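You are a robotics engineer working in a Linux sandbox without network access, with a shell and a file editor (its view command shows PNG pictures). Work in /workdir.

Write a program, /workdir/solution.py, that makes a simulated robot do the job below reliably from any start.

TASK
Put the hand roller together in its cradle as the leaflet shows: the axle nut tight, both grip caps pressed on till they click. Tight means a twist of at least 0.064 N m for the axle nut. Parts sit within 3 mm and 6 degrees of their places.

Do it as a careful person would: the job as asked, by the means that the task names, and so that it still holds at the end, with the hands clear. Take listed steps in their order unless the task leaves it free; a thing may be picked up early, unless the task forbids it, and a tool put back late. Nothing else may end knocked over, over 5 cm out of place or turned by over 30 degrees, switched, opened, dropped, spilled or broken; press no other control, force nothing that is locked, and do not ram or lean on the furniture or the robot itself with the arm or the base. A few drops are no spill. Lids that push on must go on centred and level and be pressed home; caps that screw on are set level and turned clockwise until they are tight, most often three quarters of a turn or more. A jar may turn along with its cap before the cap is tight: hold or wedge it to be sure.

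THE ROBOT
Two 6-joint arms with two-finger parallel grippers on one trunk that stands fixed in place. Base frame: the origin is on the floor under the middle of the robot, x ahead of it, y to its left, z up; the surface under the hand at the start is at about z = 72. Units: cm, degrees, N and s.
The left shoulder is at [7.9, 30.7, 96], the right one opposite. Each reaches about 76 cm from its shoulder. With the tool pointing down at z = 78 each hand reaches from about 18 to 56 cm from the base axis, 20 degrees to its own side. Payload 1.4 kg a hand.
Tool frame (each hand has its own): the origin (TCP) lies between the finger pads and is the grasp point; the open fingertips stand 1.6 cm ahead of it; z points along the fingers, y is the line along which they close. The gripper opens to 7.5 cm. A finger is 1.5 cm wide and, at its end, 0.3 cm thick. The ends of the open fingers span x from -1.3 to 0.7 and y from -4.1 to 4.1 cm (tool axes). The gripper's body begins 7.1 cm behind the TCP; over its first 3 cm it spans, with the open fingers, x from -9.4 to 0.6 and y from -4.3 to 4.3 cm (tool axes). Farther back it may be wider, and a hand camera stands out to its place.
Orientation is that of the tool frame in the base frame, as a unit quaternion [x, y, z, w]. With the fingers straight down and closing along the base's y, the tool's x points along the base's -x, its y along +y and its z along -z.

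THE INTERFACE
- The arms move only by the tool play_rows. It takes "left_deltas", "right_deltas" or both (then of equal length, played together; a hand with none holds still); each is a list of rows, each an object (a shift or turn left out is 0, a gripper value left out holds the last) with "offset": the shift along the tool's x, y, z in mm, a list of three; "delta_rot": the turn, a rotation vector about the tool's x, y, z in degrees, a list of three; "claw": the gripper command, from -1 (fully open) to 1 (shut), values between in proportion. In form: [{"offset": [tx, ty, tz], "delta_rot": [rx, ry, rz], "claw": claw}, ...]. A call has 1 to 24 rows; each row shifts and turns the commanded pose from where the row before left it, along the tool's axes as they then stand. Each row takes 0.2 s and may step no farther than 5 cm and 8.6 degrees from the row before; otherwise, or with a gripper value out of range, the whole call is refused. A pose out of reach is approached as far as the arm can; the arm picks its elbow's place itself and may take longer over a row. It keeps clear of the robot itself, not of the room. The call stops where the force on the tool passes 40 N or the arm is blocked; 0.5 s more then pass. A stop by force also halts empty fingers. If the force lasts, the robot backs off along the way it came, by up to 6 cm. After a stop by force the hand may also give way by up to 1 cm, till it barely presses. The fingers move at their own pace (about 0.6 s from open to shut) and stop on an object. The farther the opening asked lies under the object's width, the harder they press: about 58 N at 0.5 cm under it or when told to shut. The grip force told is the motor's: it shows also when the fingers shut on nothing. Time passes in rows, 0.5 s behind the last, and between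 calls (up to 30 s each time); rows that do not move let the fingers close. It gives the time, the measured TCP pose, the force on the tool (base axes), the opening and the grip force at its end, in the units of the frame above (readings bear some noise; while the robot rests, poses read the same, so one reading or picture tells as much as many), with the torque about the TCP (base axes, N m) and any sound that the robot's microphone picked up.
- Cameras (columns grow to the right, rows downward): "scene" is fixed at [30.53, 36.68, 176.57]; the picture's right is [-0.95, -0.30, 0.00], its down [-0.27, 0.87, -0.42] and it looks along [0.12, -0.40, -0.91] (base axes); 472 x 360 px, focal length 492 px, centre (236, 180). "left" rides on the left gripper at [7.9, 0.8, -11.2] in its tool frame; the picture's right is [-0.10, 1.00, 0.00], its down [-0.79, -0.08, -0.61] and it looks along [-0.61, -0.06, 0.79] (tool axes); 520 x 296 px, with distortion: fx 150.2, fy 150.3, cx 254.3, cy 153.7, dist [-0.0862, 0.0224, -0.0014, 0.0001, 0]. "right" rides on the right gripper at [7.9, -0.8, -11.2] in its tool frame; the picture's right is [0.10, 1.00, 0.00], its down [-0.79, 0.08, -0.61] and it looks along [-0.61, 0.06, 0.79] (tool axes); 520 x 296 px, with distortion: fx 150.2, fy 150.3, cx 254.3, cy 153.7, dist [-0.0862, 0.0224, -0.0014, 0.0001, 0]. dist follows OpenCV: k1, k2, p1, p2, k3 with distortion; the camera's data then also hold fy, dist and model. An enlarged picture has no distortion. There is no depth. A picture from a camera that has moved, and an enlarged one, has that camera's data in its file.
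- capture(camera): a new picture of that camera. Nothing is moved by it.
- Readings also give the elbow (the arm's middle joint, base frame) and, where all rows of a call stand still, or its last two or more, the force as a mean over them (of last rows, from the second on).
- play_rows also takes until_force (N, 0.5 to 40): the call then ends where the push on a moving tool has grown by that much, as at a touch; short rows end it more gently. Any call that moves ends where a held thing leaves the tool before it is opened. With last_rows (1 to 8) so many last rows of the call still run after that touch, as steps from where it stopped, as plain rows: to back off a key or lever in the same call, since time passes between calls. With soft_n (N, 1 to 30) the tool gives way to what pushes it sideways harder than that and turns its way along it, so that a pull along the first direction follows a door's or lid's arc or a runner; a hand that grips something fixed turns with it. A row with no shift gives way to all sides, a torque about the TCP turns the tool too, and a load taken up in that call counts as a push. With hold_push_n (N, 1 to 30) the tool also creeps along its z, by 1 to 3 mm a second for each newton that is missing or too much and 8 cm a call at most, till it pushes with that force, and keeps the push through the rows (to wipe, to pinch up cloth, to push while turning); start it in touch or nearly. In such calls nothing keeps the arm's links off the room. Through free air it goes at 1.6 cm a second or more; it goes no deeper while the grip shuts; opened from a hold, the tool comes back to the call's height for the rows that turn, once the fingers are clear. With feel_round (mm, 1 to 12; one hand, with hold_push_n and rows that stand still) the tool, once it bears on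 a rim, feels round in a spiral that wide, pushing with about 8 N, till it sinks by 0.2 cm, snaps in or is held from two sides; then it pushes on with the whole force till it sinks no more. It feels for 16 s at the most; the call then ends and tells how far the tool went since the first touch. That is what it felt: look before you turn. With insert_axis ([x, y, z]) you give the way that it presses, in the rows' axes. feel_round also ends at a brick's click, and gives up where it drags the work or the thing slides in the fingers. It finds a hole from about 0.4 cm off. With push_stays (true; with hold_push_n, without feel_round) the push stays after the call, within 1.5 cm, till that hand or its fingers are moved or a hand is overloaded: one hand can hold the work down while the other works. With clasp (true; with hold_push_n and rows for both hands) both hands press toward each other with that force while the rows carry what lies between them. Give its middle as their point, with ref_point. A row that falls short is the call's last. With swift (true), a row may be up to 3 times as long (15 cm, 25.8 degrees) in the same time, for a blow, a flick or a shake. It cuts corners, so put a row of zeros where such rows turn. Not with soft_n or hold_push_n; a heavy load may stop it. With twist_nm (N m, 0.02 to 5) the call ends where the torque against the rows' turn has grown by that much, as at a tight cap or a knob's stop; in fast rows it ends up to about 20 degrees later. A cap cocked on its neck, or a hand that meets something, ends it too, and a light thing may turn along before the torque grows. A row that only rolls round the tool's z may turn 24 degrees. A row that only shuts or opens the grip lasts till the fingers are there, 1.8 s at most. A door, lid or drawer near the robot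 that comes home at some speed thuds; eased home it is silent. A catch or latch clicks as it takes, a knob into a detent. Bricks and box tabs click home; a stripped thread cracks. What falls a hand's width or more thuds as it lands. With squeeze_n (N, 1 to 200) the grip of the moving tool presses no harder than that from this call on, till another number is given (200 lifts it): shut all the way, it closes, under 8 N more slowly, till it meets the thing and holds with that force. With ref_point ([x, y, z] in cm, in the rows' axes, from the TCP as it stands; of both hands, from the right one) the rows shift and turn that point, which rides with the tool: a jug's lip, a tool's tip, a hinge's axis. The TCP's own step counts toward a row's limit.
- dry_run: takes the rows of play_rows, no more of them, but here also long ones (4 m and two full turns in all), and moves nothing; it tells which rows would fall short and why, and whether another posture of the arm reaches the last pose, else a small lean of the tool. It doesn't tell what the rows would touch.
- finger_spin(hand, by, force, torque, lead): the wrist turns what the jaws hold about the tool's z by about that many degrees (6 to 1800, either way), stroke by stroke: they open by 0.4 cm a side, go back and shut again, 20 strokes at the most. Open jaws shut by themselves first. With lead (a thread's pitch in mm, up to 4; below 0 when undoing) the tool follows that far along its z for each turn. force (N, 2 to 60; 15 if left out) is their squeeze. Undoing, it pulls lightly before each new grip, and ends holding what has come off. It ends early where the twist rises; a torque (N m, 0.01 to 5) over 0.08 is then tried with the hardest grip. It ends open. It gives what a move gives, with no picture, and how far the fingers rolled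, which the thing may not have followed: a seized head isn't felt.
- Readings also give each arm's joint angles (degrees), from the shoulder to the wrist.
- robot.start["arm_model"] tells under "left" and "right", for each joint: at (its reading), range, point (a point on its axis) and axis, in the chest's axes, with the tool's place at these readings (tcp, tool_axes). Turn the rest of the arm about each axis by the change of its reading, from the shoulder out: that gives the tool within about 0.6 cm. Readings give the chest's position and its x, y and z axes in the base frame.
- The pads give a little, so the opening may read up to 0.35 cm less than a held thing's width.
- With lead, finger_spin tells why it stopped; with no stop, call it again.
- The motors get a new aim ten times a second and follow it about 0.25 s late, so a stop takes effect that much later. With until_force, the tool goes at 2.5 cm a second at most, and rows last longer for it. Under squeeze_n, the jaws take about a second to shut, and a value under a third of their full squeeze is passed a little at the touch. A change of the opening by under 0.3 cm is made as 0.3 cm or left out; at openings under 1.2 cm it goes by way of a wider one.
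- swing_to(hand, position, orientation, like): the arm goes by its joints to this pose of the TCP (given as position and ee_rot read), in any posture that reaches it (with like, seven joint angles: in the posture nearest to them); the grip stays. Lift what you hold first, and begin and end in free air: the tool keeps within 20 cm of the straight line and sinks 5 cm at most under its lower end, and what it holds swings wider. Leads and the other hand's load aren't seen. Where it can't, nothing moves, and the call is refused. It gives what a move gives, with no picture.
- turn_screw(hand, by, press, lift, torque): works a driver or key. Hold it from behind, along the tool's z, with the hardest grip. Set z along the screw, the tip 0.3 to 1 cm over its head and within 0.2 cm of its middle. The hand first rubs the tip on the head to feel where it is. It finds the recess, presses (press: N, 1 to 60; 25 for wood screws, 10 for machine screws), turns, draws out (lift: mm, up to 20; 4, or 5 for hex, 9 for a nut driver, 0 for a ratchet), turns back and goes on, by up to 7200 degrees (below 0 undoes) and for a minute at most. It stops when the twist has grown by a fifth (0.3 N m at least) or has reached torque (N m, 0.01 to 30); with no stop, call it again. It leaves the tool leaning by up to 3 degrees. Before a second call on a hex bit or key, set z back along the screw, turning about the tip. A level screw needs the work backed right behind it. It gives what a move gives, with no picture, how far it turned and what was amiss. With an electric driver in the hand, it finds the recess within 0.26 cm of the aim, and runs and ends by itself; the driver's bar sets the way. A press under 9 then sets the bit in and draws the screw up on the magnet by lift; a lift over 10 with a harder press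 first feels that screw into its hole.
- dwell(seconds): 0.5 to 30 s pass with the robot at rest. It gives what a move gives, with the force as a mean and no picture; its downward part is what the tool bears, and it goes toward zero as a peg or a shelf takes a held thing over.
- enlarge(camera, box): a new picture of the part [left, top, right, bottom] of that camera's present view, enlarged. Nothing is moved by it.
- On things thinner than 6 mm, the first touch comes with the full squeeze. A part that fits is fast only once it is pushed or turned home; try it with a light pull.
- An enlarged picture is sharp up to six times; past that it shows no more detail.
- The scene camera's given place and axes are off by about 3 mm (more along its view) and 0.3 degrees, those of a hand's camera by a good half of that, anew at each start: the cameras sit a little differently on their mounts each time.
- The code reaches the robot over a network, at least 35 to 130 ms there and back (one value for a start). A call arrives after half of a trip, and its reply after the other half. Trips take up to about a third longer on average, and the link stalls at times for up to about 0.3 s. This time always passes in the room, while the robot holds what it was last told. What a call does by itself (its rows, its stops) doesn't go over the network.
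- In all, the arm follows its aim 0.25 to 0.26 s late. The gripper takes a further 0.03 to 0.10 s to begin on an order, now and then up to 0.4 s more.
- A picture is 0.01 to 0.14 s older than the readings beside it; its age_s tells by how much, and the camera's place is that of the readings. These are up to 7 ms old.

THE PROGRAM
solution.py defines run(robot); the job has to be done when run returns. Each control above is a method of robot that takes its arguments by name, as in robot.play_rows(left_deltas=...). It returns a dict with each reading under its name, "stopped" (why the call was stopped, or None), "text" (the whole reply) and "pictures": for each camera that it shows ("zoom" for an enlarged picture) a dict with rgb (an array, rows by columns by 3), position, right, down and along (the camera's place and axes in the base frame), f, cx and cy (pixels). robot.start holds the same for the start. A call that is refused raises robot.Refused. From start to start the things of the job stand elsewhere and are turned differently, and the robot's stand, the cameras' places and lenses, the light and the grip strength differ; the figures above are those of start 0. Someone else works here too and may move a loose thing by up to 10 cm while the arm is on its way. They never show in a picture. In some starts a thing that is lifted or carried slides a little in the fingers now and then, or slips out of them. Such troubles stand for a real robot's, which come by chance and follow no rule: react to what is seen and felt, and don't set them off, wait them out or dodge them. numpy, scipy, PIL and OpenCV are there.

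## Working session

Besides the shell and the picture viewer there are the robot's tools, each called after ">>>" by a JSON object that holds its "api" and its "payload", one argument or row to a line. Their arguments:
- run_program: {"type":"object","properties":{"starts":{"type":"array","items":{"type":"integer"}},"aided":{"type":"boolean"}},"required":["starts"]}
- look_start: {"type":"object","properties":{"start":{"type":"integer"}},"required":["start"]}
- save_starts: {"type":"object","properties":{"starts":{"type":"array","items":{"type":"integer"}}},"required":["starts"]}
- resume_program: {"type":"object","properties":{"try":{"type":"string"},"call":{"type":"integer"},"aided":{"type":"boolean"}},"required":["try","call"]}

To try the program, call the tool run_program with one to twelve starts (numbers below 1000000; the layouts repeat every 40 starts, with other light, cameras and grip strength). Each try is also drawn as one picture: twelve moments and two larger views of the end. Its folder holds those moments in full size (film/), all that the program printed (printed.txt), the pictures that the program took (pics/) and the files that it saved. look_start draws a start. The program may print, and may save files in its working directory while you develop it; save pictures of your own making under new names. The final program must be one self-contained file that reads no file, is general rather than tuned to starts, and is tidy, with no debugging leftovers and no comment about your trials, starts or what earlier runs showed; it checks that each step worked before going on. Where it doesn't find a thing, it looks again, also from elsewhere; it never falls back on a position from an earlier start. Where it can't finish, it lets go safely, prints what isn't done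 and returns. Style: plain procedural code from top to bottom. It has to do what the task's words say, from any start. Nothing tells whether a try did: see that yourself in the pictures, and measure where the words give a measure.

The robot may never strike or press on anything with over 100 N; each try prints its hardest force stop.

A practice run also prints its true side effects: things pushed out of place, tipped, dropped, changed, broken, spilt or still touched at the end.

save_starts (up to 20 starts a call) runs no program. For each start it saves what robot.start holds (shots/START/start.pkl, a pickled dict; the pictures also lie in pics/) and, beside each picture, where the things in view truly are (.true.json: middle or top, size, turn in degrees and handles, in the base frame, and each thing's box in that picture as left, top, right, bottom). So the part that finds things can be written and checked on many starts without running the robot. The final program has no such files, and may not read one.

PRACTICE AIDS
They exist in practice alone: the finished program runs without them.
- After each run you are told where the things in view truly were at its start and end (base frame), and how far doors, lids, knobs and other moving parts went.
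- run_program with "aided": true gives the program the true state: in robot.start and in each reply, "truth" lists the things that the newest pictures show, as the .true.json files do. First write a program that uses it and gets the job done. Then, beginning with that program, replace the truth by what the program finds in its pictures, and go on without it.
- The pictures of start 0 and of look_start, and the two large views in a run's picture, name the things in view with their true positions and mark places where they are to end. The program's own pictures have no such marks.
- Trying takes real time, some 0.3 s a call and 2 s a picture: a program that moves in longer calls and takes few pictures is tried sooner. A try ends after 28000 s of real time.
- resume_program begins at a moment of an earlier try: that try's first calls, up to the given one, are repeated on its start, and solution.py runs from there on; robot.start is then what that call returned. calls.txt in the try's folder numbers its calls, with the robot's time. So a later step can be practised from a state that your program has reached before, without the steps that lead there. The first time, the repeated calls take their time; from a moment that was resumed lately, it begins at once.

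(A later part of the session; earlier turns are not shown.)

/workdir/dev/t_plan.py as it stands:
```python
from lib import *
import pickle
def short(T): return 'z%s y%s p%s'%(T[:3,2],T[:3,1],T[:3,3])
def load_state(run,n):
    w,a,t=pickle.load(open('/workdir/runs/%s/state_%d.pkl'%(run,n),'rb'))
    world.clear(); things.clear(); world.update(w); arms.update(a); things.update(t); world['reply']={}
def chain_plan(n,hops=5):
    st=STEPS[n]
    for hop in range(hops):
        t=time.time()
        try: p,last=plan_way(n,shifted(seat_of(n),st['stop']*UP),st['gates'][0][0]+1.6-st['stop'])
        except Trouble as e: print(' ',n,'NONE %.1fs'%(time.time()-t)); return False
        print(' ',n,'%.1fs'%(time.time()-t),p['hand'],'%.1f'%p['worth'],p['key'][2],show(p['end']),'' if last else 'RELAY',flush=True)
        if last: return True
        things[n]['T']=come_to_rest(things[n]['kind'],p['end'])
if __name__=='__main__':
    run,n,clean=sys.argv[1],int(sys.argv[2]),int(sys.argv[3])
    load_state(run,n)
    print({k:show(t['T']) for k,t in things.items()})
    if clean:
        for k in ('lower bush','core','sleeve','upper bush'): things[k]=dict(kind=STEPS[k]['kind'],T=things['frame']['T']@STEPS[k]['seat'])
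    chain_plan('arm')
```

```bash
cd /workdir; ls; wc -l src/*; cat dev/t_mc.py; cat dev/main2.py
```

```text
dev
pics
runs
shots
solution.py
src
src_036
src_038
src_044
src_046
start0
    90 src/a_head.py
   193 src/b_arm.py
   217 src/c_grid.py
   270 src/d_shapes.py
   183 src/e_move.py
   200 src/f_plan.py
   161 src/g_look.py
   197 src/g_search.py
   368 src/h_hands.py
    72 src/i_nut.py
   190 src/k_job.py
  2141 total
from lib import *
import lib, multiprocessing as mp
from t_plan import load_state
import glob
ST=sorted(glob.glob('/workdir/runs/045_start12/state_*.pkl'),key=lambda p:int(p.split('_')[-1][:-4]))[1]
def setup(cx,cy,name,rng):
    load_state('045_start12',int(ST.split('_')[-1][:-4])); lib.dbg=lambda *a:None
    world['origin']=np.array([cx,cy,72.6]); world['failures']=[]; world['dice']=rng
    for a in arms.values(): a['model']=MODEL_MEAN.copy(); a['model'][:6]=rng.normal(0,MODEL_SPREAD[:6]*.7)
    for k in list(things):
        if k not in('frame','fixtures'): del things[k]
    things['frame']['T']=CRADLED
    for k in STEPS:
        if k==name: break
        things[k]=dict(kind=STEPS[k]['kind'],T=CRADLED@STEPS[k]['seat'])
def chain_plan(n):
    st=STEPS[n]
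    for hop in range(5):
        try: p,last=plan_way(n,shifted(seat_of(n),st['stop']*UP),st['gates'][0][0]+1.6-st['stop'])
        except Trouble as e: return -1-hop,-99
        if last: return hop,p['worth']
        things[n]['T']=come_to_rest(things[n]['kind'],p['end'])
    return -9,-99
def one(a):
    seed,name,mode=a; rng=np.random.default_rng(seed)
    cx,cy=rng.choice([37.5,42.5,47.5,52.5,52.5,57.5]),rng.choice([-7,-2,3,8,13]); setup(cx,cy,name,rng); kind=STEPS[name]['kind']; P=obstacles()
    while True:
        s=0 if mode!='drop' else rng.integers(len(STANCES[kind]))
        box=([-14,-16],[12,16]) if mode=='drop' else ([-16,-30],[3,30])
        T=pose([*rng.uniform(*box),0],turn('z',rng.uniform(0,360)))@STANCES[kind][s]
        if mode=='rests': T=pose([-9,6,0.8],turn('z',-90)); break
        if part_gap(kind,T,P)>0.05 and off_body(carry(T,SHAPES[kind]['corners'])).min()>1: break
    things[name]=dict(kind=kind,T=T); t=time.time(); r=chain_plan(name)
    return name,mode,cx,cy,s,carry(T,SHAPES[kind]['middle'])[:2].round(1),round(heading(T[:3,0])),r[0],round(r[1],1),round(time.time()-t,1)
if __name__=='__main__':
    mode,N=sys.argv[1],int(sys.argv[2]); names=sys.argv[3].split(',') if len(sys.argv)>3 else list(STEPS)
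    O=mp.Pool(2).map(one,[(s,n,mode) for n in names for s in range(N)],1)
    for n in names:
        o=[x for x in O if x[0]==n]; print(n,'hops',np.bincount([x[7] for x in o if x[7]>=0]),'none',sum(x[7]<0 for x in o),'worst worth',sorted(x[8] for x in o if x[7]>=0)[:3],'t',max(x[9] for x in o))
        for x in o:
            if x[7]<0: print('    ',*x[2:])
import os; os.environ['OMP_NUM_THREADS']=os.environ['OPENBLAS_NUM_THREADS']='1'
import sys; sys.path.insert(0,'/workdir/dev')
import lib
from lib import *
import traceback,resource
CFG=dict(resume=None,after=None)
whole=lib.run
_fit=lib.fit_part
def fit_part(n):
    if n not in CFG.get('skip',()): _fit(n)
lib.fit_part=fit_part
def run(robot):
    t=time.time()
    try:
        if CFG['resume']:
            restore(robot,*CFG['resume'])
            if CFG['after']: CFG['after']()
            else:
                for n in STEPS:
                    if n not in world['fitted']: fit_part(n)
                withdraw()
        else: whole(Counted(robot))
    except Exception: traceback.print_exc(file=sys.stdout,limit=-4)
    print('REAL %.0f CPU %.0f MEM %d'%(time.time()-t,time.process_time(),resource.getrusage(0).ru_maxrss//1000))
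    save(); print(' \n'*1200)
```

```bash
cd /workdir; cat src/k_job.py
```

```text
# ---------------------------------------------------------------- the leaflet's steps
# Seats are in the frame's own axes.  A gate is a height over the seat at which a
# hole meets something, a height at which it has passed that, and its play there.
# A press is a point of the seated part with the fingers' opening for it.

def step(kind, seat, holes, gates, presses, stop=0.1, ledge=99.0):
    return dict(kind=kind, seat=seat, holes=carry(inverse(seat), holes), gates=gates, stop=stop, ledge=ledge,
                presses=[(carry(inverse(seat), point), width) for point, width in presses])


def cap_step(x):
    return step("cap", pose([x, 0, 5.9]), [(x, 0, 5.9)], [(0.9, 0.55, 0.12)], [((x, 0, 7.1), 0)])


STEPS = {
    "lower bush": step("bush", pose([0, 0, 0.3]), [(0, 0, 0.3)], [(9.9, 9.45, 0.09)], [((0, 0, 1), 2.0)], 2.4, 8.5),
    "core": step("core", pose([0, 0, 1]), [(0, 0, 1)], [(9.2, 8.7, 0.45), (0.8, 0.35, 0.12)], [((0, 0, 8), 1.9)]),
    "sleeve": step("sleeve", pose([0, 0, 1]), [(0, 0, 1)], [(9.2, 8.7, 0.8), (7, 6.5, 0.1)], [((0, 0, 8), 3.0)]),
    "upper bush": step("bush", pose([0, 0, 8.7], turn("x", 180)), [(0, 0, 7.2)], [(3, 2.55, 0.09)], [((0, 0, 8.7), 1.4)], ledge=1.6),
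    "grip": step("grip", pose([11.2, 0, 3.4]), [(x, 0, 3.4) for x in PIN_AT], [(3.4, 2.9, 0.12)], [((11.2, 0, 5.6), 0)], ledge=2.6),
    "arm": step("arm", pose([0, 0, 5.6]), [(0, 0, 8.7)] + [(x, 0, 5.6) for x in PIN_AT], [(1.5, 0.75, 0.12)],
                [((0, 0, 9), 1.2), ((11.2, 0, 5.9), 0)]),
    "nut": step("nut", pose([0, 0, 9]), [(0, 0, 9)], [(1.2, 0.8, 0.1)], [], 0.55),
    "near cap": cap_step(PIN_AT[0]),
    "far cap": cap_step(PIN_AT[1])}


def seat_of(name):
    seat = things["frame"]["T"] @ STEPS[name]["seat"]
    if name == "sleeve":
        ends = carry(things["core"]["T"], [(0, 0, 0), (0, 0, 7)])
        return shifted(seat, (ends[ends[:, 2].argmax()] - carry(seat, 7 * UP)) * [1, 1, 0])
    return seat


def inspect_frame():
    """Measures the frame anew, and gives the close pictures taken."""
    tips = [carry(things["frame"]["T"], drum(1.0, z - 1.5, z + 0.5, x)) for x, z in [(0, AXLE_TOP)] + [(x, PIN_TOP) for x in PIN_AT]]
    shares = []
    for distance in (22, 25, 19):
        views = [view for view in two_views(corners_of("frame"), *tips, distance=distance) if "fixed" not in view]
        was = things["frame"]["T"]
        for reach in (0.2,) if world["fitted"] else (0.4, 0.2):
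            things["frame"]["T"], share, _ = refit("frame", views, (0.1, 0.1, 0.03), (0.2, 0.5, 0.5), reach)
        dbg('frame', share, show(things["frame"]["T"]))
        dbg_keep(views[0], 'two', 'frame', things["frame"]["T"])
        shares.append(share)
        if share > 0.5:
            break
        things["frame"]["T"] = was if share < 0.35 else things["frame"]["T"]
    if max(shares) < 0.22:
        raise Trouble("the frame is not seen in its cradle")
    return views


def height_over_seat(name):
    """How far a part stands above its seat, by the fit that explains the pictures best; None if it is not there."""
    step, fits = STEPS[name], []
    things[name] = dict(kind=step["kind"], T=things["frame"]["T"] @ step["seat"])
    views = inspect_frame()
    seat = things["frame"]["T"] @ step["seat"]
    for height in [*np.arange(0, 1.7, 0.2), step["ledge"]]:
        things[name]["T"] = shifted(seat, height * UP)
        fits.append(refit(name, views, 0.12, 2, 0.25))
    things[name]["T"], share, _ = max(fits, key=lambda fit: fit[1])
    miss = carry(things[name]["T"], step["holes"]) - carry(seat, step["holes"])
    dbg('seated', name, np.array([f[1] for f in fits]), miss.ravel())
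    dbg_keep(views[1 + (name == 'near cap') + 2 * (name == 'far cap')], 'seat', name, things[name]["T"])
    dbg_keep(views[5 + (name == 'near cap') + 2 * (name == 'far cap')], 'seat', name, things[name]["T"])
    if share < 0.5 or np.abs(miss[:, :2]).max() > 0.35:
        del things[name]
        return None
    return miss[:, 2].max()


def lies_on_frame(name):
    """Whether a part that was not seen elsewhere is on the frame, ready to be pressed or turned home."""
    if name in things and np.linalg.norm((things[name]["T"] - seat_of(name))[:2, 3]) > 3:
        return False
    height = height_over_seat(name)
    return height is not None and height < STEPS[name]["ledge"] - 0.3


def fetch(name):
    """Takes a loose part, regrasping it on the mat if need be; gives the hand and the pose in which to let it go."""
    step = STEPS[name]
    for _ in range(5):
        locate(name)
        plan, last = plan_way(name, shifted(seat_of(name), step["stop"] * UP), step["gates"][0][0] + 1.6 - step["stop"])
        dbg('PLAN', name, last, plan["hand"], plan["worth"], (plan["start"] @ plan["grasp"])[:3, 2], (plan["end"] @ plan["grasp"])[:3, 2], plan["end"][:3, 3])
        pick_up(name, plan)
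        if last:
            return plan["hand"], plan["end"]
        put_down(plan["hand"], plan["end"])
    raise Trouble("the %s cannot be gripped as it has to be" % name)


def place_part(name):
    step = STEPS[name]
    hand, end = fetch(name)
    middle = SHAPES[step["kind"]]["middle"]
    stop = (carry(end, middle) - carry(seat_of(name), middle))[2]
    seat, world["clicks"] = shifted(end, -stop * UP), 0
    put_on(hand, seat, carry(inverse(seat) @ seat_of(name), step["holes"]), step["gates"], stop)
    slide_home(hand, seat, step["ledge"])
    let_go(hand, max(2.5, 11.5 - tool(hand)[2, 3]))


def press_home(name):
    """Presses a part ever harder until it is seen on its seat, a cap until it has clicked as well."""
    step = STEPS[name]
    is_cap, aside = step["kind"] == "cap", np.zeros(3)
    forces = dict(cap=(28, 32, 36), bush=(24, 28, 32)).get(step["kind"], (12, 20, 28))
    for count, most in enumerate((*forces, None)):
        height = height_over_seat(name)
        if height is None or count and height > step["ledge"] - 0.3:
            break
        if (world["clicks"] and height < 0.35) if is_cap else height < 0.15:
            return
        for point, width in step["presses"] if most else []:
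            aside -= 0.2 * press(name, carry(things[name]["T"], point) + aside, width, most)
    raise Trouble("the %s is not down on its seat" % name)


def tighten_nut():
    """Turns the nut until it has resisted with a tight nut's twist and is seen on its seat."""
    resisted = False
    for tries_left in (3, 2, 1, 0):
        height = height_over_seat("nut")
        if height is not None and resisted and height < 0.2:
            return
        if height is None or not tries_left:
            raise Trouble("the nut is not tight")
        resisted = run_nut_down(max(height, 0))


def fit_part(name):
    """Carries out one step, going on from where things then are after each mishap."""
    for attempt in range(7):
        dbg_checkpoint(name)
        try:
            if attempt:
                free_hands()
            afresh = attempt == 0 or attempt % 3 == 0 and name in things and name != "nut"
            if afresh or not lies_on_frame(name):
                if attempt:
                    inspect_frame()
                place_part(name)
            if name == "nut":
                tighten_nut()
            else:
                press_home(name)
            world["fitted"].append(name)
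            return
        except world["mishaps"] as trouble:
            print("Trying again:", trouble)
            world["failures"].append(world.pop("grasp", None))
    raise Trouble("the %s could not be fitted" % name)


def drop_off():
    """Lets go of what is still held, as low as it can be brought."""
    for hand in HANDS:
        if arms[hand]["held"]:
            lowest = carry(tool(hand), body_points(hand))[:, 2].min()
            lower(hand, shifted(tool(hand), -lowest * UP), np.zeros((1, 3)), 0, 0.6)
            let_go(hand, 6)


def withdraw():
    for action, *hand in ((free_hands,), (drop_off,), (park, "left"), (park, "right")):
        try:
            action(*hand)
        except world["mishaps"] as trouble:
            print("While taking the hands away:", trouble)


def run(robot):
    wake(robot)
    try:
        find_mat()
        search(overview(0), list(STEPS))
        inspect_frame()
        for name in STEPS:
            fit_part(name)
    except world["mishaps"] as trouble:
        print("Giving up:", trouble)
    withdraw()
    left = [name for name in STEPS if name not in world["fitted"]]
    print("Not done: " + ", ".join(left) if left else "The roller is together, its nut tight and both caps clicked on.")
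```

```bash
cd /workdir; cat src/f_plan.py
```

```text
# ---------------------------------------------------------------- grasps
# A grasp is a pose of the tool in the part's frame.  Each kind of part has its
# grasps, their widths and likings, the turns that leave the part unchanged, and
# its entries: at what roll and how much higher than usual it may be let go over
# its seat where the arm's reach is short, with the liking for that.

FINGER_ROOM = 1.3


def about(point, R):
    return pose(point - R @ point, R)


def round_grasps(kind, width, low, high, reversible):
    """Pinches across a cylinder, at every pitch, that take in its near end."""
    grasps, long = [], high - low > 3
    for pitch in np.arange(-180, 180, 7.5):
        R = facing(0, pitch)
        sense = 1 if R[2, 2] < 1e-6 else -1
        pad = np.array([0.4 * np.sin(np.radians(pitch)) * abs(R[2, 2]) * sense, 0, 0.8 if long else 1.25])
        ahead = -(sense * (np.array([(-0.65, 0, 1.6), (0.55, 0, 1.6)]) - pad) @ R[2]).min()
        depth = (2.0 if long else high - low - 0.22) - ahead
        level = high - depth if sense > 0 else low + depth
        if abs(R[2, 2]) < 0.5 and not long:
            level = (low + high) / 2
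        grasps.append((pose(level * UP - R @ pad, R), width, -0.02 * min(abs(pitch), 180 - abs(pitch))))
    turns = [pose(R=turn("z", a)) for a in range(0, 360, 10)]
    return grasp_set(grasps, turns + [T @ about(SHAPES[kind]["middle"], turn("x", 180)) for T in turns if reversible])


def bar_grasps(width, places, edge, leans):
    """Pinches across a bar; one that leans about the bar's edge holds by friction alone and is a late choice."""
    return [(pose(place - R @ [-0.1, 0, 0.9], R), width, liking - 0.02 * abs(pitch) - (2 + 0.05 * lean ** 2) * (lean != 0))
            for place, liking in places for azimuth in (0, 180) for pitch in np.arange(-30, 53, 7.5) for lean in leans
            for R in [rot(unit(edge) * np.radians(lean)) @ facing(azimuth, pitch)]]


def flat_grasps(thickness, places, sides, azimuths):
    """Pinches on a bar's top and bottom: taken from above when it lies on its side, they reach farthest at its seat."""
    return [(pose([x, -0.3 * side, thickness / 2] - R @ [-0.1, 0, 0.9], R), thickness, liking - 0.03 * abs(pitch))
            for x, liking in places for side in sides for azimuth in azimuths for pitch in np.arange(-30, 31, 7.5)
            for R in [turn("x", 90 * side) @ facing(azimuth, pitch)]]


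def grasp_set(grasps, turns, entries=()):
    poses, widths, likings = map(np.array, zip(*grasps))
    return dict(poses=poses, widths=widths, likings=likings, turns=np.array(turns), entries=[(0, 0, 0), *entries])


SLOPE = (2.1, 0, -CRANK)
GRASPS = dict(
    bush=round_grasps("bush", 3.0, 0, 0.7, False), core=round_grasps("core", 2.5, 0, 7, True),
    sleeve=round_grasps("sleeve", 3.8, 0, 7, True), nut=round_grasps("nut", 2.2, 0, 1, True),
    cap=round_grasps("cap", 1.4, 0, 1, False),
    grip=grasp_set(bar_grasps(2.6, [((x, 0, 1.35), -0.3 * abs(x)) for x in (0, -1.5, 1.5, -3, 3)], (1, 0, 0), [0])
                   + flat_grasps(2.2, [(0, 0), (-3, -2), (3, -2)], [1], [0]),
                   [about(SHAPES["grip"]["middle"], R) for R in [np.eye(3)] + [turn(axis, 180) for axis in "xyz"]],
                   [(0, 1.9, -0.5)] + [(roll, 2.4, -1 - 0.7 * abs(roll)) for roll in (0, -5, 5, -9, 9, -13, 13, -17, 17, -21, 21)]),
    arm=grasp_set(bar_grasps(1.8, [((4.2, 0, 1.3), 0), ((3.8, 0, 1.95), -0.3), ((3.3, 0, 2.7), -1)],
                             SLOPE, (0, -8, 8, -13, 13, -18, 18))
                  + flat_grasps(PLATE, [(11.2, 0), (9.2, -1.5), (7, -2), (13.2, -2.5), (15.2, -3)], (1, -1), (0, 180)),
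                  [np.eye(4)], [(0, 1.0, -0.5)]))


# ---------------------------------------------------------------- planning a carry
# Worths are at most zero: they count the want of room in the arm and dislike of the grasp.

AMPLE_ROOM, RELAY_COST = 3.5, 3.0
PALM_HULL = PALM_POINTS[ConvexHull(PALM_POINTS).vertices]


def worth_of(room):
    return np.where(room > 0, np.minimum(room - AMPLE_ROOM, 0) + 5 * np.minimum(room - 1.2, 0), -np.inf)


def rate_grasp(hand, kind, k, places, lift):
    """The worth of a grasp at each of these poses of the part; minus infinity where it cannot be."""
    poses = places @ GRASPS[kind]["poses"][k]
    room = np.minimum(room_at(hand, poses), room_at(hand, pose(lift * UP) @ poses))
    floor = np.minimum((places[..., 2, :3] @ SHAPES[kind]["corners"].T).min(-1) + places[..., 2, 3], 0)
    hull = np.r_[hand_points(GRASPS[kind]["widths"][k] + FINGER_ROOM)[:-len(PALM_POINTS)], PALM_HULL]
    for normal, limit in ((UP, floor), (LEAFLET[:3], -LEAFLET[3])):
        lowest = (normal @ poses[..., :3, :3] @ hull.T).min(-1)
        room[lowest + poses[..., :3, 3] @ normal < limit + 0.14] = 0
    return worth_of(room) - world["failures"].count((hand, kind, k))


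def usable(hand, T, width, lift, points):
    """Whether the tool can come straight down to a pose."""
    heights = np.arange(0, lift + 0.01, lift / 4)
    return (all(hand_gap(shifted(T, z * UP), width, points) > 0.12 + 0.1 * min(z, 3) for z in heights)
            and all(room_left(hand, read_of(hand, shifted(T, z * UP))) > 0.15 for z in (0, lift)))


def best_usable(hand, poses, worths, width, lift, points):
    """The pose with the most room for both the arm and the hand, and its worth."""
    found = [(-np.inf, -np.inf, 0)]
    for k in np.argsort(-worths)[:24]:
        if worths[k] + 2 > max(found)[0] and usable(hand, poses[k], width, lift, points):
            q = joints_for(hand, poses[k])[0]
            gap = min(gap_to(hand_solids(width), poses[k], points, [0, 0, -9.5], np.array([10, 6, 11.5])), 1)
            found.append((worths[k] + 2 * gap - 0.4 * np.abs(q[4:]).sum(), worths[k] + gap - 1, k))
    _, worth, k = max(found)
    return poses[k], worth


def plan_carry(name, ends, lift, bonus=0.0):
    """The best way to take a part to one of these poses with a single grasp."""
    kind, points, options = things[name]["kind"], obstacles(name), []
    grasps = GRASPS[kind]
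    starts = things[name]["T"] @ grasps["turns"]
    for hand in HANDS:
        for k, liking in enumerate(grasps["likings"]):
            picks = 0.5 * rate_grasp(hand, kind, k, starts, 3.0)
            if np.isfinite(picks.max()):
                places = rate_grasp(hand, kind, k, ends, lift) + bonus
                options.append((picks.max() + places.max() + liking, hand, k, picks, places))
    best = dict(worth=-np.inf)
    for hope, hand, k, picks, places in sorted(options, key=lambda option: -option[0])[:80]:
        if hope <= best["worth"] + 0.3:
            break
        width, grasp = grasps["widths"][k], grasps["poses"][k]
        place, place_worth = best_usable(hand, ends @ grasp, places, (width, width + 0.8), lift, points)
        pick, pick_worth = best_usable(hand, starts @ grasp, picks, (width, width + FINGER_ROOM), 3.0, points)
        worth = pick_worth + place_worth + grasps["likings"][k]
        if worth > best["worth"]:
            best = dict(hand=hand, worth=worth, width=width, grasp=grasp, key=(hand, kind, k),
                        start=pick @ inverse(grasp), end=place @ inverse(grasp))
    return best


def last_grasps(name, ends, lift, bonus):
    """The worths of the best grasps with which a part can be put in one of these poses."""
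    kind, points, worths = things[name]["kind"], obstacles(name), {}
    grasps = GRASPS[kind]
    rated = [(rate_grasp(hand, kind, k, ends, lift) + bonus + liking, hand, k)
             for hand in HANDS for k, liking in enumerate(grasps["likings"])]
    for places, hand, k in sorted(rated, key=lambda entry: -entry[0].max()):
        if places.max() <= max([-np.inf, *worths.values()]) - 4:
            break
        worths[hand, k] = best_usable(hand, ends @ grasps["poses"][k], places, grasps["widths"][k] + [0, 0.8], lift, points)[1]
    return worths


def tilt_between(kind, A, B):
    """By how much a part has to be tipped over to get from one pose to another."""
    return min(angle_between(up, B[2, :3]) for up in (A @ GRASPS[kind]["turns"])[:, 2, :3])


def depots(name, stances, leans, variety=0):
    """Free poses on the mat for putting a part down, each with the leans at which it may be let go there."""
    kind, points, found = things[name]["kind"], obstacles(name), []
    spots = np.array([(x, y, 0.0) for x in (-12, -8, -4, 0) for y in range(-30, 31, 5)])
    free = np.minimum([np.linalg.norm((points - spot)[:, :2], axis=1).min() for spot in spots], 6 if SHAPES[kind]["round"] else 9)
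    liking = free - 0.1 * np.linalg.norm(spots + world["origin"] - [42, 0, MAT_HEIGHT], axis=1)
    liking += world["dice"].uniform(0, 1 + variety, len(spots))
    for _ in range(5):
        spot = spots[liking.argmax()]
        liking[np.linalg.norm(spots - spot, axis=1) < 7] = -np.inf
        for stance in stances:
            drop = 0 if SHAPES[kind]["round"] else 0.02
            ways = np.array([shifted(resting(kind, turn("x", lean) @ stance[:3, :3]), drop * abs(lean) * UP) for lean in leans])
            for yaw in range(0, 360, 30 if SHAPES[kind]["round"] else 15):
                poses = pose(spot, turn("z", yaw)) @ ways
                on_mat = np.all(np.abs(carry(poses[0], SHAPES[kind]["corners"])[:, :2]) < MAT_HALF)
                found += [poses] if on_mat and part_gap(kind, poses[0], points) > 1.8 else []
    if not found:
        raise Trouble("there is no room to put the %s down" % name)
    return np.array(found)[:, :, None] @ GRASPS[kind]["turns"]


def plan_relay(name, end, at_end, variety):
    """The first carry of the best way to a pose on which the part is put down, or tipped over, between grasps."""
    kind = things[name]["kind"]
    likings, tipping = GRASPS[kind]["likings"], kind == "arm" or tilt_between(kind, things[name]["T"], end) > 45
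    leans = np.array([0, 15, -15, 24, -24, 30, -30][:1 if not tipping else 3 if kind in ("core", "sleeve") else 7])
    places = depots(name, [T for T in STANCES[kind] if tipping or tilt_between(kind, T, end) < 45], leans, variety)
    pairs = [(hand, k) for hand in HANDS for k in range(len(likings)) if (hand, k) in at_end or tipping and likings[k] > -3]
    at_depot = np.array([rate_grasp(hand, kind, k, places, 3.0).max(-1) for hand, k in pairs])
    holding, costs = np.array([at_end.get(pair, -np.inf) for pair in pairs]), RELAY_COST + np.abs(leans) / 8
    for _ in range(3):
        onward = (0.5 * at_depot[:, :, 0] + holding[:, None]).max(0)[:, None] - costs
        holding = np.maximum(holding, (at_depot + onward).max((1, 2)) + likings[[k for _, k in pairs]])
    return plan_carry(name, places.reshape(-1, 4, 4), 3.0, np.repeat(onward.ravel(), places.shape[2]))


def plan_way(name, end, lift):
    """The next carry on a part's way to a pose, and whether it is the last."""
    grasps = GRASPS[things[name]["kind"]]
    ends = np.concatenate([end @ pose(height * UP, turn("x", roll)) @ grasps["turns"] for roll, height, _ in grasps["entries"]])
    bonus = np.repeat([liking for *_, liking in grasps["entries"]], len(grasps["turns"]))
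    direct, relay = plan_carry(name, ends, lift, bonus), dict(worth=-np.inf)
    at_end = last_grasps(name, ends, lift, bonus) if direct["worth"] < -RELAY_COST - 1 else {}
    hope = max([-np.inf, *at_end.values()]) - RELAY_COST - 1
    for variety in range(0, 10, 2):
        if direct["worth"] < hope and relay["worth"] < hope - 5 - variety / 3:
            relay = max(relay, plan_relay(name, end, at_end, variety), key=lambda plan: plan["worth"])
    if max(direct["worth"], relay["worth"]) == -np.inf:
        raise Trouble("the %s cannot be brought to its place" % name)
    return (relay, False) if relay["worth"] > direct["worth"] + 1 else (direct, True)
```

```bash
cd /workdir; cat src/h_hands.py
```

```text
# ---------------------------------------------------------------- picking up and putting on

SQUEEZE = dict(bush=30, core=20, sleeve=2, nut=15, cap=12, grip=40, arm=55)


def slip_size(slip):
    return abs(slip[0]) + abs(slip[1]) / 25


SLIPS = sorted([(slide, swing) for slide in (0, 0.2, -0.2, 0.45, -0.45, 0.7, 0.95, 1.2)
                for swing in (0, 4, -4, 8, -8, 12, -12, 16, -16, 21, -21)], key=slip_size)


def moved_with(name, T, plan):
    """Takes a part's new pose, and moves the planned grasp along."""
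    plan["start"] = T @ inverse(things[name]["T"]) @ plan["start"]
    things[name]["T"] = T


def way_out(T):
    """The direction in which open fingers leave a part: straight up, unless one of them is under it."""
    return -T[:3, 2] if abs(T[2, 1]) > 0.4 else UP


def pick_up(name, plan):
    hand, kind, way = plan["hand"], things[name]["kind"], way_out(plan["start"] @ plan["grasp"])
    world["grasp"] = plan["key"]
    approach(hand, shifted(plan["start"] @ plan["grasp"], 3 * way), plan["width"] + FINGER_ROOM)
    look(hand, 1.6, middle_of(name))
    view = close_up(hand, corners_of(name))
    T, share, _ = refit(name, [view], (0.2, 0.2, 0.02), (0.5, 0.5, 2), 0.3)
    dbg('hover', name, share, twist_between(things[name]["T"], T) * 10)
    dbg_keep(view, 'hover', name, T)
    if share < 0.5:
        raise Trouble("the %s is not where it was" % name)
    moved_with(name, T, plan)
    goal = plan["start"] @ plan["grasp"]
    for height, sideways in ((1.6, 0.15), (0.5, 0.1), (0, 0.1)):
        glide(hand, shifted(goal, height * way))
        settle(hand, shifted(goal, height * way), np.array([[0, 0, 1.2]]), sideways, 0.08 + 0.2 * height)
    dbg('at grasp', twist_between(goal, tool(hand)) * 10, arms[hand]["force"])
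    shut(hand, SQUEEZE[kind])
    dbg('shut', arms[hand]["width"], world["reply"][hand + "_grip_force"], arms[hand]["force"])
    if not max(plan["width"] - 0.6, 0.1) < arms[hand]["width"] < plan["width"] + 0.25:
        raise Trouble("the fingers have missed the %s, or caught something else" % name)
    look(hand, 1.6, middle_of(name))
    things[name]["T"], arms[hand]["held"] = plan["start"], name
    view = close_up(hand, corners_of(name))
    T, share, _ = refit(name, [view], (0.15, 0.15, 0.04), (0.5, 0.5, 2), 0.25)
    dbg('in fingers', share, twist_between(things[name]["T"], T) * 10, (inverse(tool(hand)) @ T)[:3, 3])
    dbg_keep(view, 'shut', name, T)
    arms[hand].update(hold=inverse(tool(hand)) @ T, held_width=arms[hand]["width"], lost=False)
    lift_clear(hand)
    insist_on_hold(hand)
    refit_hold(hand, ())


def lift_clear(hand):
    """Raises the held part off the mat, or off the axle or the pins."""
    arm = arms[hand]
    kind, T = things[arm["held"]]["kind"], tool(hand) @ arm["hold"]
    frame = obstacles(*[name for name in things if name != "frame"])
    rise(hand, max([3] + [z + 1.5 for z in range(11) if part_gap(kind, shifted(T, z * UP), frame) < 0]))


def still_held(hand):
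    arm = arms[hand]
    return arm["held"] and not arm["lost"] and arm["width"] > max(arm["held_width"] - 0.6, 0.1)


def insist_on_hold(hand):
    if not still_held(hand):
        raise Trouble("the %s has slipped out of the fingers" % arms[hand]["held"])


def check_hold(hand, from_two_sides=False):
    """Looks whether the part is still in the fingers, and follows it if it has slid."""
    insist_on_hold(hand)
    for count in range(3 if from_two_sides or arms[hand]["watcher"] else 1):
        if refit_hold(hand, post_watcher(hand) if from_two_sides or count else ()):
            return
    raise Trouble("the %s has shifted too far in the fingers" % arms[hand]["held"])


def refit_hold(hand, views):
    """Takes the part's pose in the fingers from these views, else from a new one; tells whether it was made out."""
    arm = arms[hand]
    name = arm["held"]
    now, was, fits = tool(hand), tool(hand) @ arm["hold"], []
    things[name]["T"] = was
    if views:
        shifts, turns = 0.2, (1, 3, 1)
    elif arm["watcher"]:
        shifts, turns = (0.2, 0.01, 0.2), (0.1, 3, 0.1)
    else:
        shifts, turns = (0.1, 0.03, 0.1), (0.5, 3, 0.5)
    views = views or [close_up(arm["watcher"] or hand, corners_of(name))]
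    if arm["watcher"]:
        things["hand"]["T"] = now
    way = unit(now[2, 1] * now[:3, 1] - UP + 0.1 * now[:3, 2])
    for slide, swing in SLIPS:
        things[name]["T"] = twisted(was, np.r_[slide * way, np.radians(swing) * now[:3, 1]], carry(now, [0, 0, 1]))
        T, share, _ = refit(name, views, shifts, turns, 0.25, now[:3, :3])
        fits.append((share - (0.06 + 0.05 * slip_size((slide, swing)) if fits else 0), T))
        if best_of(fits)[0] > 0.86 - 0.05 * slip_size((slide, swing)):
            break
    share, T = best_of(fits)
    change = twist_between(was, T, carry(was, SHAPES[things[name]["kind"]]["middle"]))
    dbg('hold', len(fits), share, change[:3] @ now[:3, :3] * 10, np.degrees(change[3:] @ now[:3, :3]), arm["width"])
    for view in views: dbg_keep(view, 'hold', name, T)
    if share > 0.4 and (np.linalg.norm(change[:3]) > 0.03 or np.linalg.norm(change[3:]) > 0.015):
        arm["hold"] = inverse(now) @ T
    things[name]["T"] = now @ arm["hold"]
    return share > 0.4


def lower(hand, goal, points, to, step, stray=np.inf):
    """Sinks along the vertical through a pose to a height over it, unless it catches or strays; gives the offsets on the way."""
    lag, track = -0.5, [(carry(tool(hand), points) - carry(goal, points)).mean(0)]
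    while len(track) < 60 and track[-1][2] > to + 0.06:
        height = track[-1][2]
        down = np.clip(height - to, 0.15, step if lag < 0.25 else 0.2)
        nudge(hand, shifted(goal, height * UP), points, 0.35, down)
        track.append((carry(tool(hand), points) - carry(goal, points)).mean(0))
        sunk = height - track[-1][2]
        lag = max(0.0 if sunk > 0.08 else -0.5, min(lag + down - sunk, 0.3 if sunk > 0.08 else 9))
        dbg('   low %.2f lag %.2f' % (height - sunk, lag), (carry(tool(hand), points) - carry(goal, points))[:, :2].ravel() * 10, arms[hand]["force"], arms[hand]["width"])
        if lag > 0.7 or np.linalg.norm(track[-1][:2]) > stray or arms[hand]["force"][2] > 6 and sunk < 0.15:
            break
    return np.array(track)


def line_up(hand, goal, points, within):
    """Brings points of the tool over their places, checking by the grid; tells whether they came near."""
    for _ in range(3):
        settle(hand, goal, points, within, 0.15)
        if not arms[hand]["watcher"]:
            look(hand, 1.6)
            dbg_keep(world['last_look'], 'line', arms[hand]["held"])
        if misses(hand, goal, points)[0] < within + 0.02:
            break
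    dbg('lined up', misses(hand, goal, points))
    return misses(hand, goal, points)[0] < within + 0.15


def next_try(caught, window, sight):
    """The offset at which a part most likely goes on, after those at which it has caught; sight is least sure in depth."""
    offsets = np.mgrid[-20:21, -20:21].transpose(1, 2, 0) * 0.02
    belief = (1 + (np.sum(offsets ** 2, -1) - 0.6 * (offsets @ sight) ** 2) / 0.12 ** 2) ** -2.5
    for offset in caught:
        belief *= 1 - 0.75 * np.exp(-(np.linalg.norm(offsets - offset, axis=-1) / window) ** 4)
    return offsets.reshape(-1, 2)[cv2.GaussianBlur(belief, (0, 0), np.hypot(window / 2, 0.02) / 0.02).argmax()]


def feed(hand, seat, holes, gate, threaded):
    """Takes the held part through a gate: lines up over it, and backs off to try beside it where it catches.

    A part that is not yet threaded on the axle may also have sunk beside the gate."""
    arm, places, caught, drifts, astray = arms[hand], carry(seat, holes), [], [np.zeros(2)], 0
    entry, passed, window = gate
    while len(caught) < 14 and astray < 3:
        swing = (0, 0, 0.012, -0.012)[len(caught) % 4] * (len(holes) > 1)
        aim = next_try(caught, window, unit((places.mean(0) - (tool(hand) @ arm["mount"])[:3, 3])[:2])) - np.mean(drifts, 0)
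        goal = twisted(seat, np.r_[aim, 0, 0, 0, swing], places.mean(0)) @ inverse(arm["hold"])
        points = carry(arm["hold"], holes)
        track = lower(hand, goal, points, entry + 0.5, 0.6)
        if track[-1, 2] < entry + 0.56:
            astray += not line_up(hand, shifted(goal, (entry + 0.3) * UP), points, max(window / 2, 0.05))
            track = lower(hand, goal, points, passed, 0.2, window + 0.17)
        check_hold(hand)
        miss = carry(tool(hand) @ arm["hold"], holes) - places
        if miss[:, 2].max() < passed + 0.2 and (threaded or np.linalg.norm(miss.mean(0)[:2]) < window + 0.3):
            return
        drifts.append(track[np.argmax(track[:, 2] < max(entry + 0.03, track[-1, 2] + 0.1)), :2].clip(-0.15, 0.15))
        caught.append(aim + drifts[-1])
        dbg('caught at', caught[-1], aim, track[-1], miss.ravel())
        glide(hand, shifted(tool(hand), 1.1 * UP))
        if arm["watcher"]:
            check_hold(hand)
    raise Trouble("the %s does not go on" % arm["held"])


def slide_home(hand, seat, ledge):
    """Opens the fingers a little, and rattles the part between them for as long as it hangs on the axle's ledge."""
    arm = arms[hand]
    name = arm["held"]
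    things[name]["T"] = tool(hand) @ arm["hold"]
    open_to(hand, arm["held_width"] + 0.55)
    here = arm["read"]
    ways = np.array([here[:3, 1], unit(np.cross(here[:3, 1], UP))])
    for count in range(14):
        if (things[name]["T"] - seat)[2, 3] < ledge - 0.4:
            break
        view = close_up(hand, corners_of(name))
        T, share, _ = refit(name, [view], 0.15, 3, 0.3)
        dbg('hangs?', share, show(T), (T - seat)[2, 3])
        dbg_keep(view, 'hangs', name, T)
        if share < 0.55:
            break
        things[name]["T"] = T
        angles = np.radians(45) * np.arange(1, 21) * (-1) ** count
        play(hand, [shifted(here, [0.55 * np.sin(a), 0.35 * (count % 3 > 0) * np.cos(a)] @ ways) for a in angles] + [here] * 2)


def post_watcher(hand):
    """A level hand's camera sees its load only edge on: the other one takes it from two sides, and stays over it."""
    arm, other = arms[hand], HANDS[hand == "left"]
    name, arm["watcher"] = arm["held"], other
    things[name]["T"], things["hand"] = tool(hand) @ arm["hold"], dict(kind="hand", T=tool(hand))
    middle, views = middle_of(name), []
    options = [(worth, (T @ arms[other]["mount"])[:3, 3] - middle, T) for distance in (22, 26, 31)
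               for worth, _, T in viewpoints(other, middle, distance, corners_of(name)[::5])]
    if not options:
        raise Trouble("no place to watch from")
    arms[other]["parked"] = False
    pairs = [(a[0] + 1.5 * b[0] + 0.2 * min(angle_between(a[1], b[1]), 35), a[2], b[2]) for a in options for b in options]
    for T in best_of(pairs)[1:]:
        follow(other, route(other, T))
        look(other, 1.6, middle * [1, 1, 0])
        views.append(close_up(other, corners_of(name)))
    dbg('watch', [unit(v["T"][:3, 3] - middle) for v in views])
    return views


def recall_watcher(hand):
    other, arms[hand]["watcher"] = arms[hand]["watcher"], None
    if other:
        try:
            park(other)
        finally:
            del things["hand"]


def put_on(hand, seat, holes, gates, stop):
    arm = arms[hand]
    travel(hand, shifted(seat @ inverse(arm["hold"]), (gates[0][0] + 1.6) * UP))
    look(hand, 1.6)
    check_hold(hand, abs(tool(hand)[2, 1]) > 0.8)
    for gate in gates:
        feed(hand, seat, holes, gate, gate is not gates[0])
    lower(hand, seat @ inverse(arm["hold"]), carry(arm["hold"], holes), stop, 0.5)
    recall_watcher(hand)


def let_go(hand, lift):
    arm = arms[hand]
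    open_to(hand, arm["held_width"] + 1.1)
    arm["held"] = None
    if way_out(tool(hand)) is not UP:
        glide(hand, shifted(tool(hand), 3.2 * way_out(tool(hand))))
    rise(hand, lift)


# ---------------------------------------------------------------- putting down

def come_to_rest(kind, T):
    """The pose into which a part settles when it is let go on the mat."""
    options = [(angle_between(stance[2, :3], turned[2, :3]), turned, stance)
               for stance in STANCES[kind] for turned in T @ GRASPS[kind]["turns"]]
    angle, T, stance = min(options, key=lambda option: option[0])
    corners = carry(T, SHAPES[kind]["corners"])
    foot = corners[corners[:, 2] < corners[:, 2].min() + 0.05].mean(0)
    T = twisted(T, np.r_[0, 0, 0, unit(np.cross(T[:3, :3] @ stance[2, :3], UP)) * np.radians(angle)], foot)
    return shifted(T, -carry(T, SHAPES[kind]["corners"])[:, 2].min() * UP)


def put_down(hand, end):
    arm = arms[hand]
    thing = things[arm["held"]]
    travel(hand, shifted(end @ inverse(arm["hold"]), 2.5 * UP))
    look(hand, 1.6)
    lower(hand, end @ inverse(arm["hold"]), carry(arm["hold"], [SHAPES[thing["kind"]]["middle"]]), -0.1, 0.5)
    thing["T"] = come_to_rest(thing["kind"], tool(hand) @ arm["hold"])
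    let_go(hand, 3)


def set_aside(hand):
    """Puts the held part down on a free spot, if possible standing as it now hangs."""
    arm = arms[hand]
    name, kind = arm["held"], things[arm["held"]]["kind"]
    places = depots(name, STANCES[kind], [0])[:, 0]
    tilts = np.repeat([tilt_between(kind, tool(hand) @ arm["hold"], T) for T in places[:, 0]], places.shape[1])
    poses = places.reshape(-1, 4, 4) @ inverse(arm["hold"])
    lowest = (poses[:, 2, :3] @ hand_points(arm["held_width"] + 1.1).T).min(1) + poses[:, 2, 3]
    poses[:, 2, 3] += np.maximum(0.2 - lowest, 0)
    worths = worth_of(np.minimum(room_at(hand, poses), room_at(hand, pose(3 * UP) @ poses))) + 3 * np.minimum(lowest, 0) - tilts / 15
    T, worth = best_usable(hand, poses, worths, (arm["held_width"], arm["held_width"] + 1.1), 3.0, obstacles(name))
    if worth == -np.inf:
        raise Trouble("there is no room to put the %s down" % name)
    put_down(hand, T @ arm["hold"])


def free_hands():
    """After a mishap, leaves both hands empty and up in the air; a part that was lost is forgotten."""
    take_in(world["robot"].dwell(seconds=1))
    for hand in HANDS:
        recall_watcher(hand)
    for hand, arm in arms.items():
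        if still_held(hand):
            lift_clear(hand)
            set_aside(hand)
        elif not arm["parked"]:
            open_to(hand, arm["width"] + 1.2)
            things.pop(arm["held"], None)
            arm["held"] = None
            if tool(hand)[2, 3] < AXLE_TOP + 3:
                rise(hand, AXLE_TOP + 3 - tool(hand)[2, 3])


# ---------------------------------------------------------------- pressing

STEADY_PUSH = 8


def press_pose(name, place, width):
    """A hand, its pose and the point of its fingertips for pressing on a place."""
    points = obstacles(name)
    for pitch in np.arange(0, 61, 7.5):
        tip, options = np.array([0.5 if pitch else -0.05, 0, 1.6]), []
        poses = np.array([pose(place + 0.3 * UP - facing(a, pitch) @ tip, facing(a, pitch)) for a in range(-180, 180, 10)])
        for hand in HANDS:
            room = np.minimum(room_at(hand, poses), room_at(hand, pose(3 * UP) @ poses))
            worths = worth_of(room - 0.7) - arms[hand]["parked"]
            options.append((hand, *best_usable(hand, poses, worths, width, 2.5, points)))
        hand, T, worth = max(options, key=lambda option: option[2])
        if worth > -np.inf:
            return hand, shifted(T, -0.3 * UP), tip
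    raise Trouble("the %s cannot be pressed" % name)


def bear_down(hand, tip, most, clicks):
    """Pushes straight down, lightly and then in ever harder thrusts, until something has clicked or a force is reached.

    Gives the direction in which the fingers slid off, if they did."""
    rest, steady = arms[hand]["read"], np.zeros(3)
    out, trim = unit((rest[:3, 3] - arm_base(hand)) * [1, 1, 0]), np.zeros(3)

    def ramp(first, last, rows):
        return [straining(hand, rest, tip, force) for force in np.linspace(first, last, rows + 1)[1:]]

    for force in np.arange(4, most + 0.1, 4):
        before, peak, steady = steady, trim - force * UP, trim - min(force, STEADY_PUSH) * UP
        thrust = force > STEADY_PUSH
        path = ramp(before, peak, 11 if thrust else 6) + ramp(peak, peak, 3) + ramp(peak, steady, 8 if thrust else 0)
        reply = play(hand, path, start=straining(hand, rest, tip, before))
        dbg('   push', force, arms[hand]["force"], twist_between(rest, arms[hand]["read"], carry(rest, tip)) * [10, 10, 10, 57, 57, 57])
        slid = (carry(arms[hand]["read"], tip) - carry(rest, tip)) * [1, 1, 0]
        if reply["stopped"] or world["clicks"] > clicks or np.linalg.norm(slid) > 0.9:
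            break
        trim += 0.35 * (not thrust) * (arms[hand]["force"] @ out) * out
    if not reply["stopped"]:
        play(hand, ramp(steady, np.zeros(3), 6), start=path[-1])
    return unit(slid) * (np.linalg.norm(slid) > 0.7)


def press(name, place, width, most):
    """Presses on a place with the fingertips; gives the direction in which they slid off, if they did."""
    hand, goal, tip = press_pose(name, place, width)
    clicks, slid = world["clicks"], np.zeros(3)
    dbg('PRESS', name, hand, goal[:3, 2], most)
    approach(hand, shifted(goal, 2.5 * UP), width)
    look(hand, 1.6, place)
    lower(hand, goal, tip[None], 0.7, 0.6)
    if line_up(hand, shifted(goal, 0.5 * UP), tip[None], 0.08):
        lower(hand, goal, tip[None], 0.08, 0.2)
        slid = bear_down(hand, tip, most, clicks)
    rise(hand, 2.5)
    return slid
```

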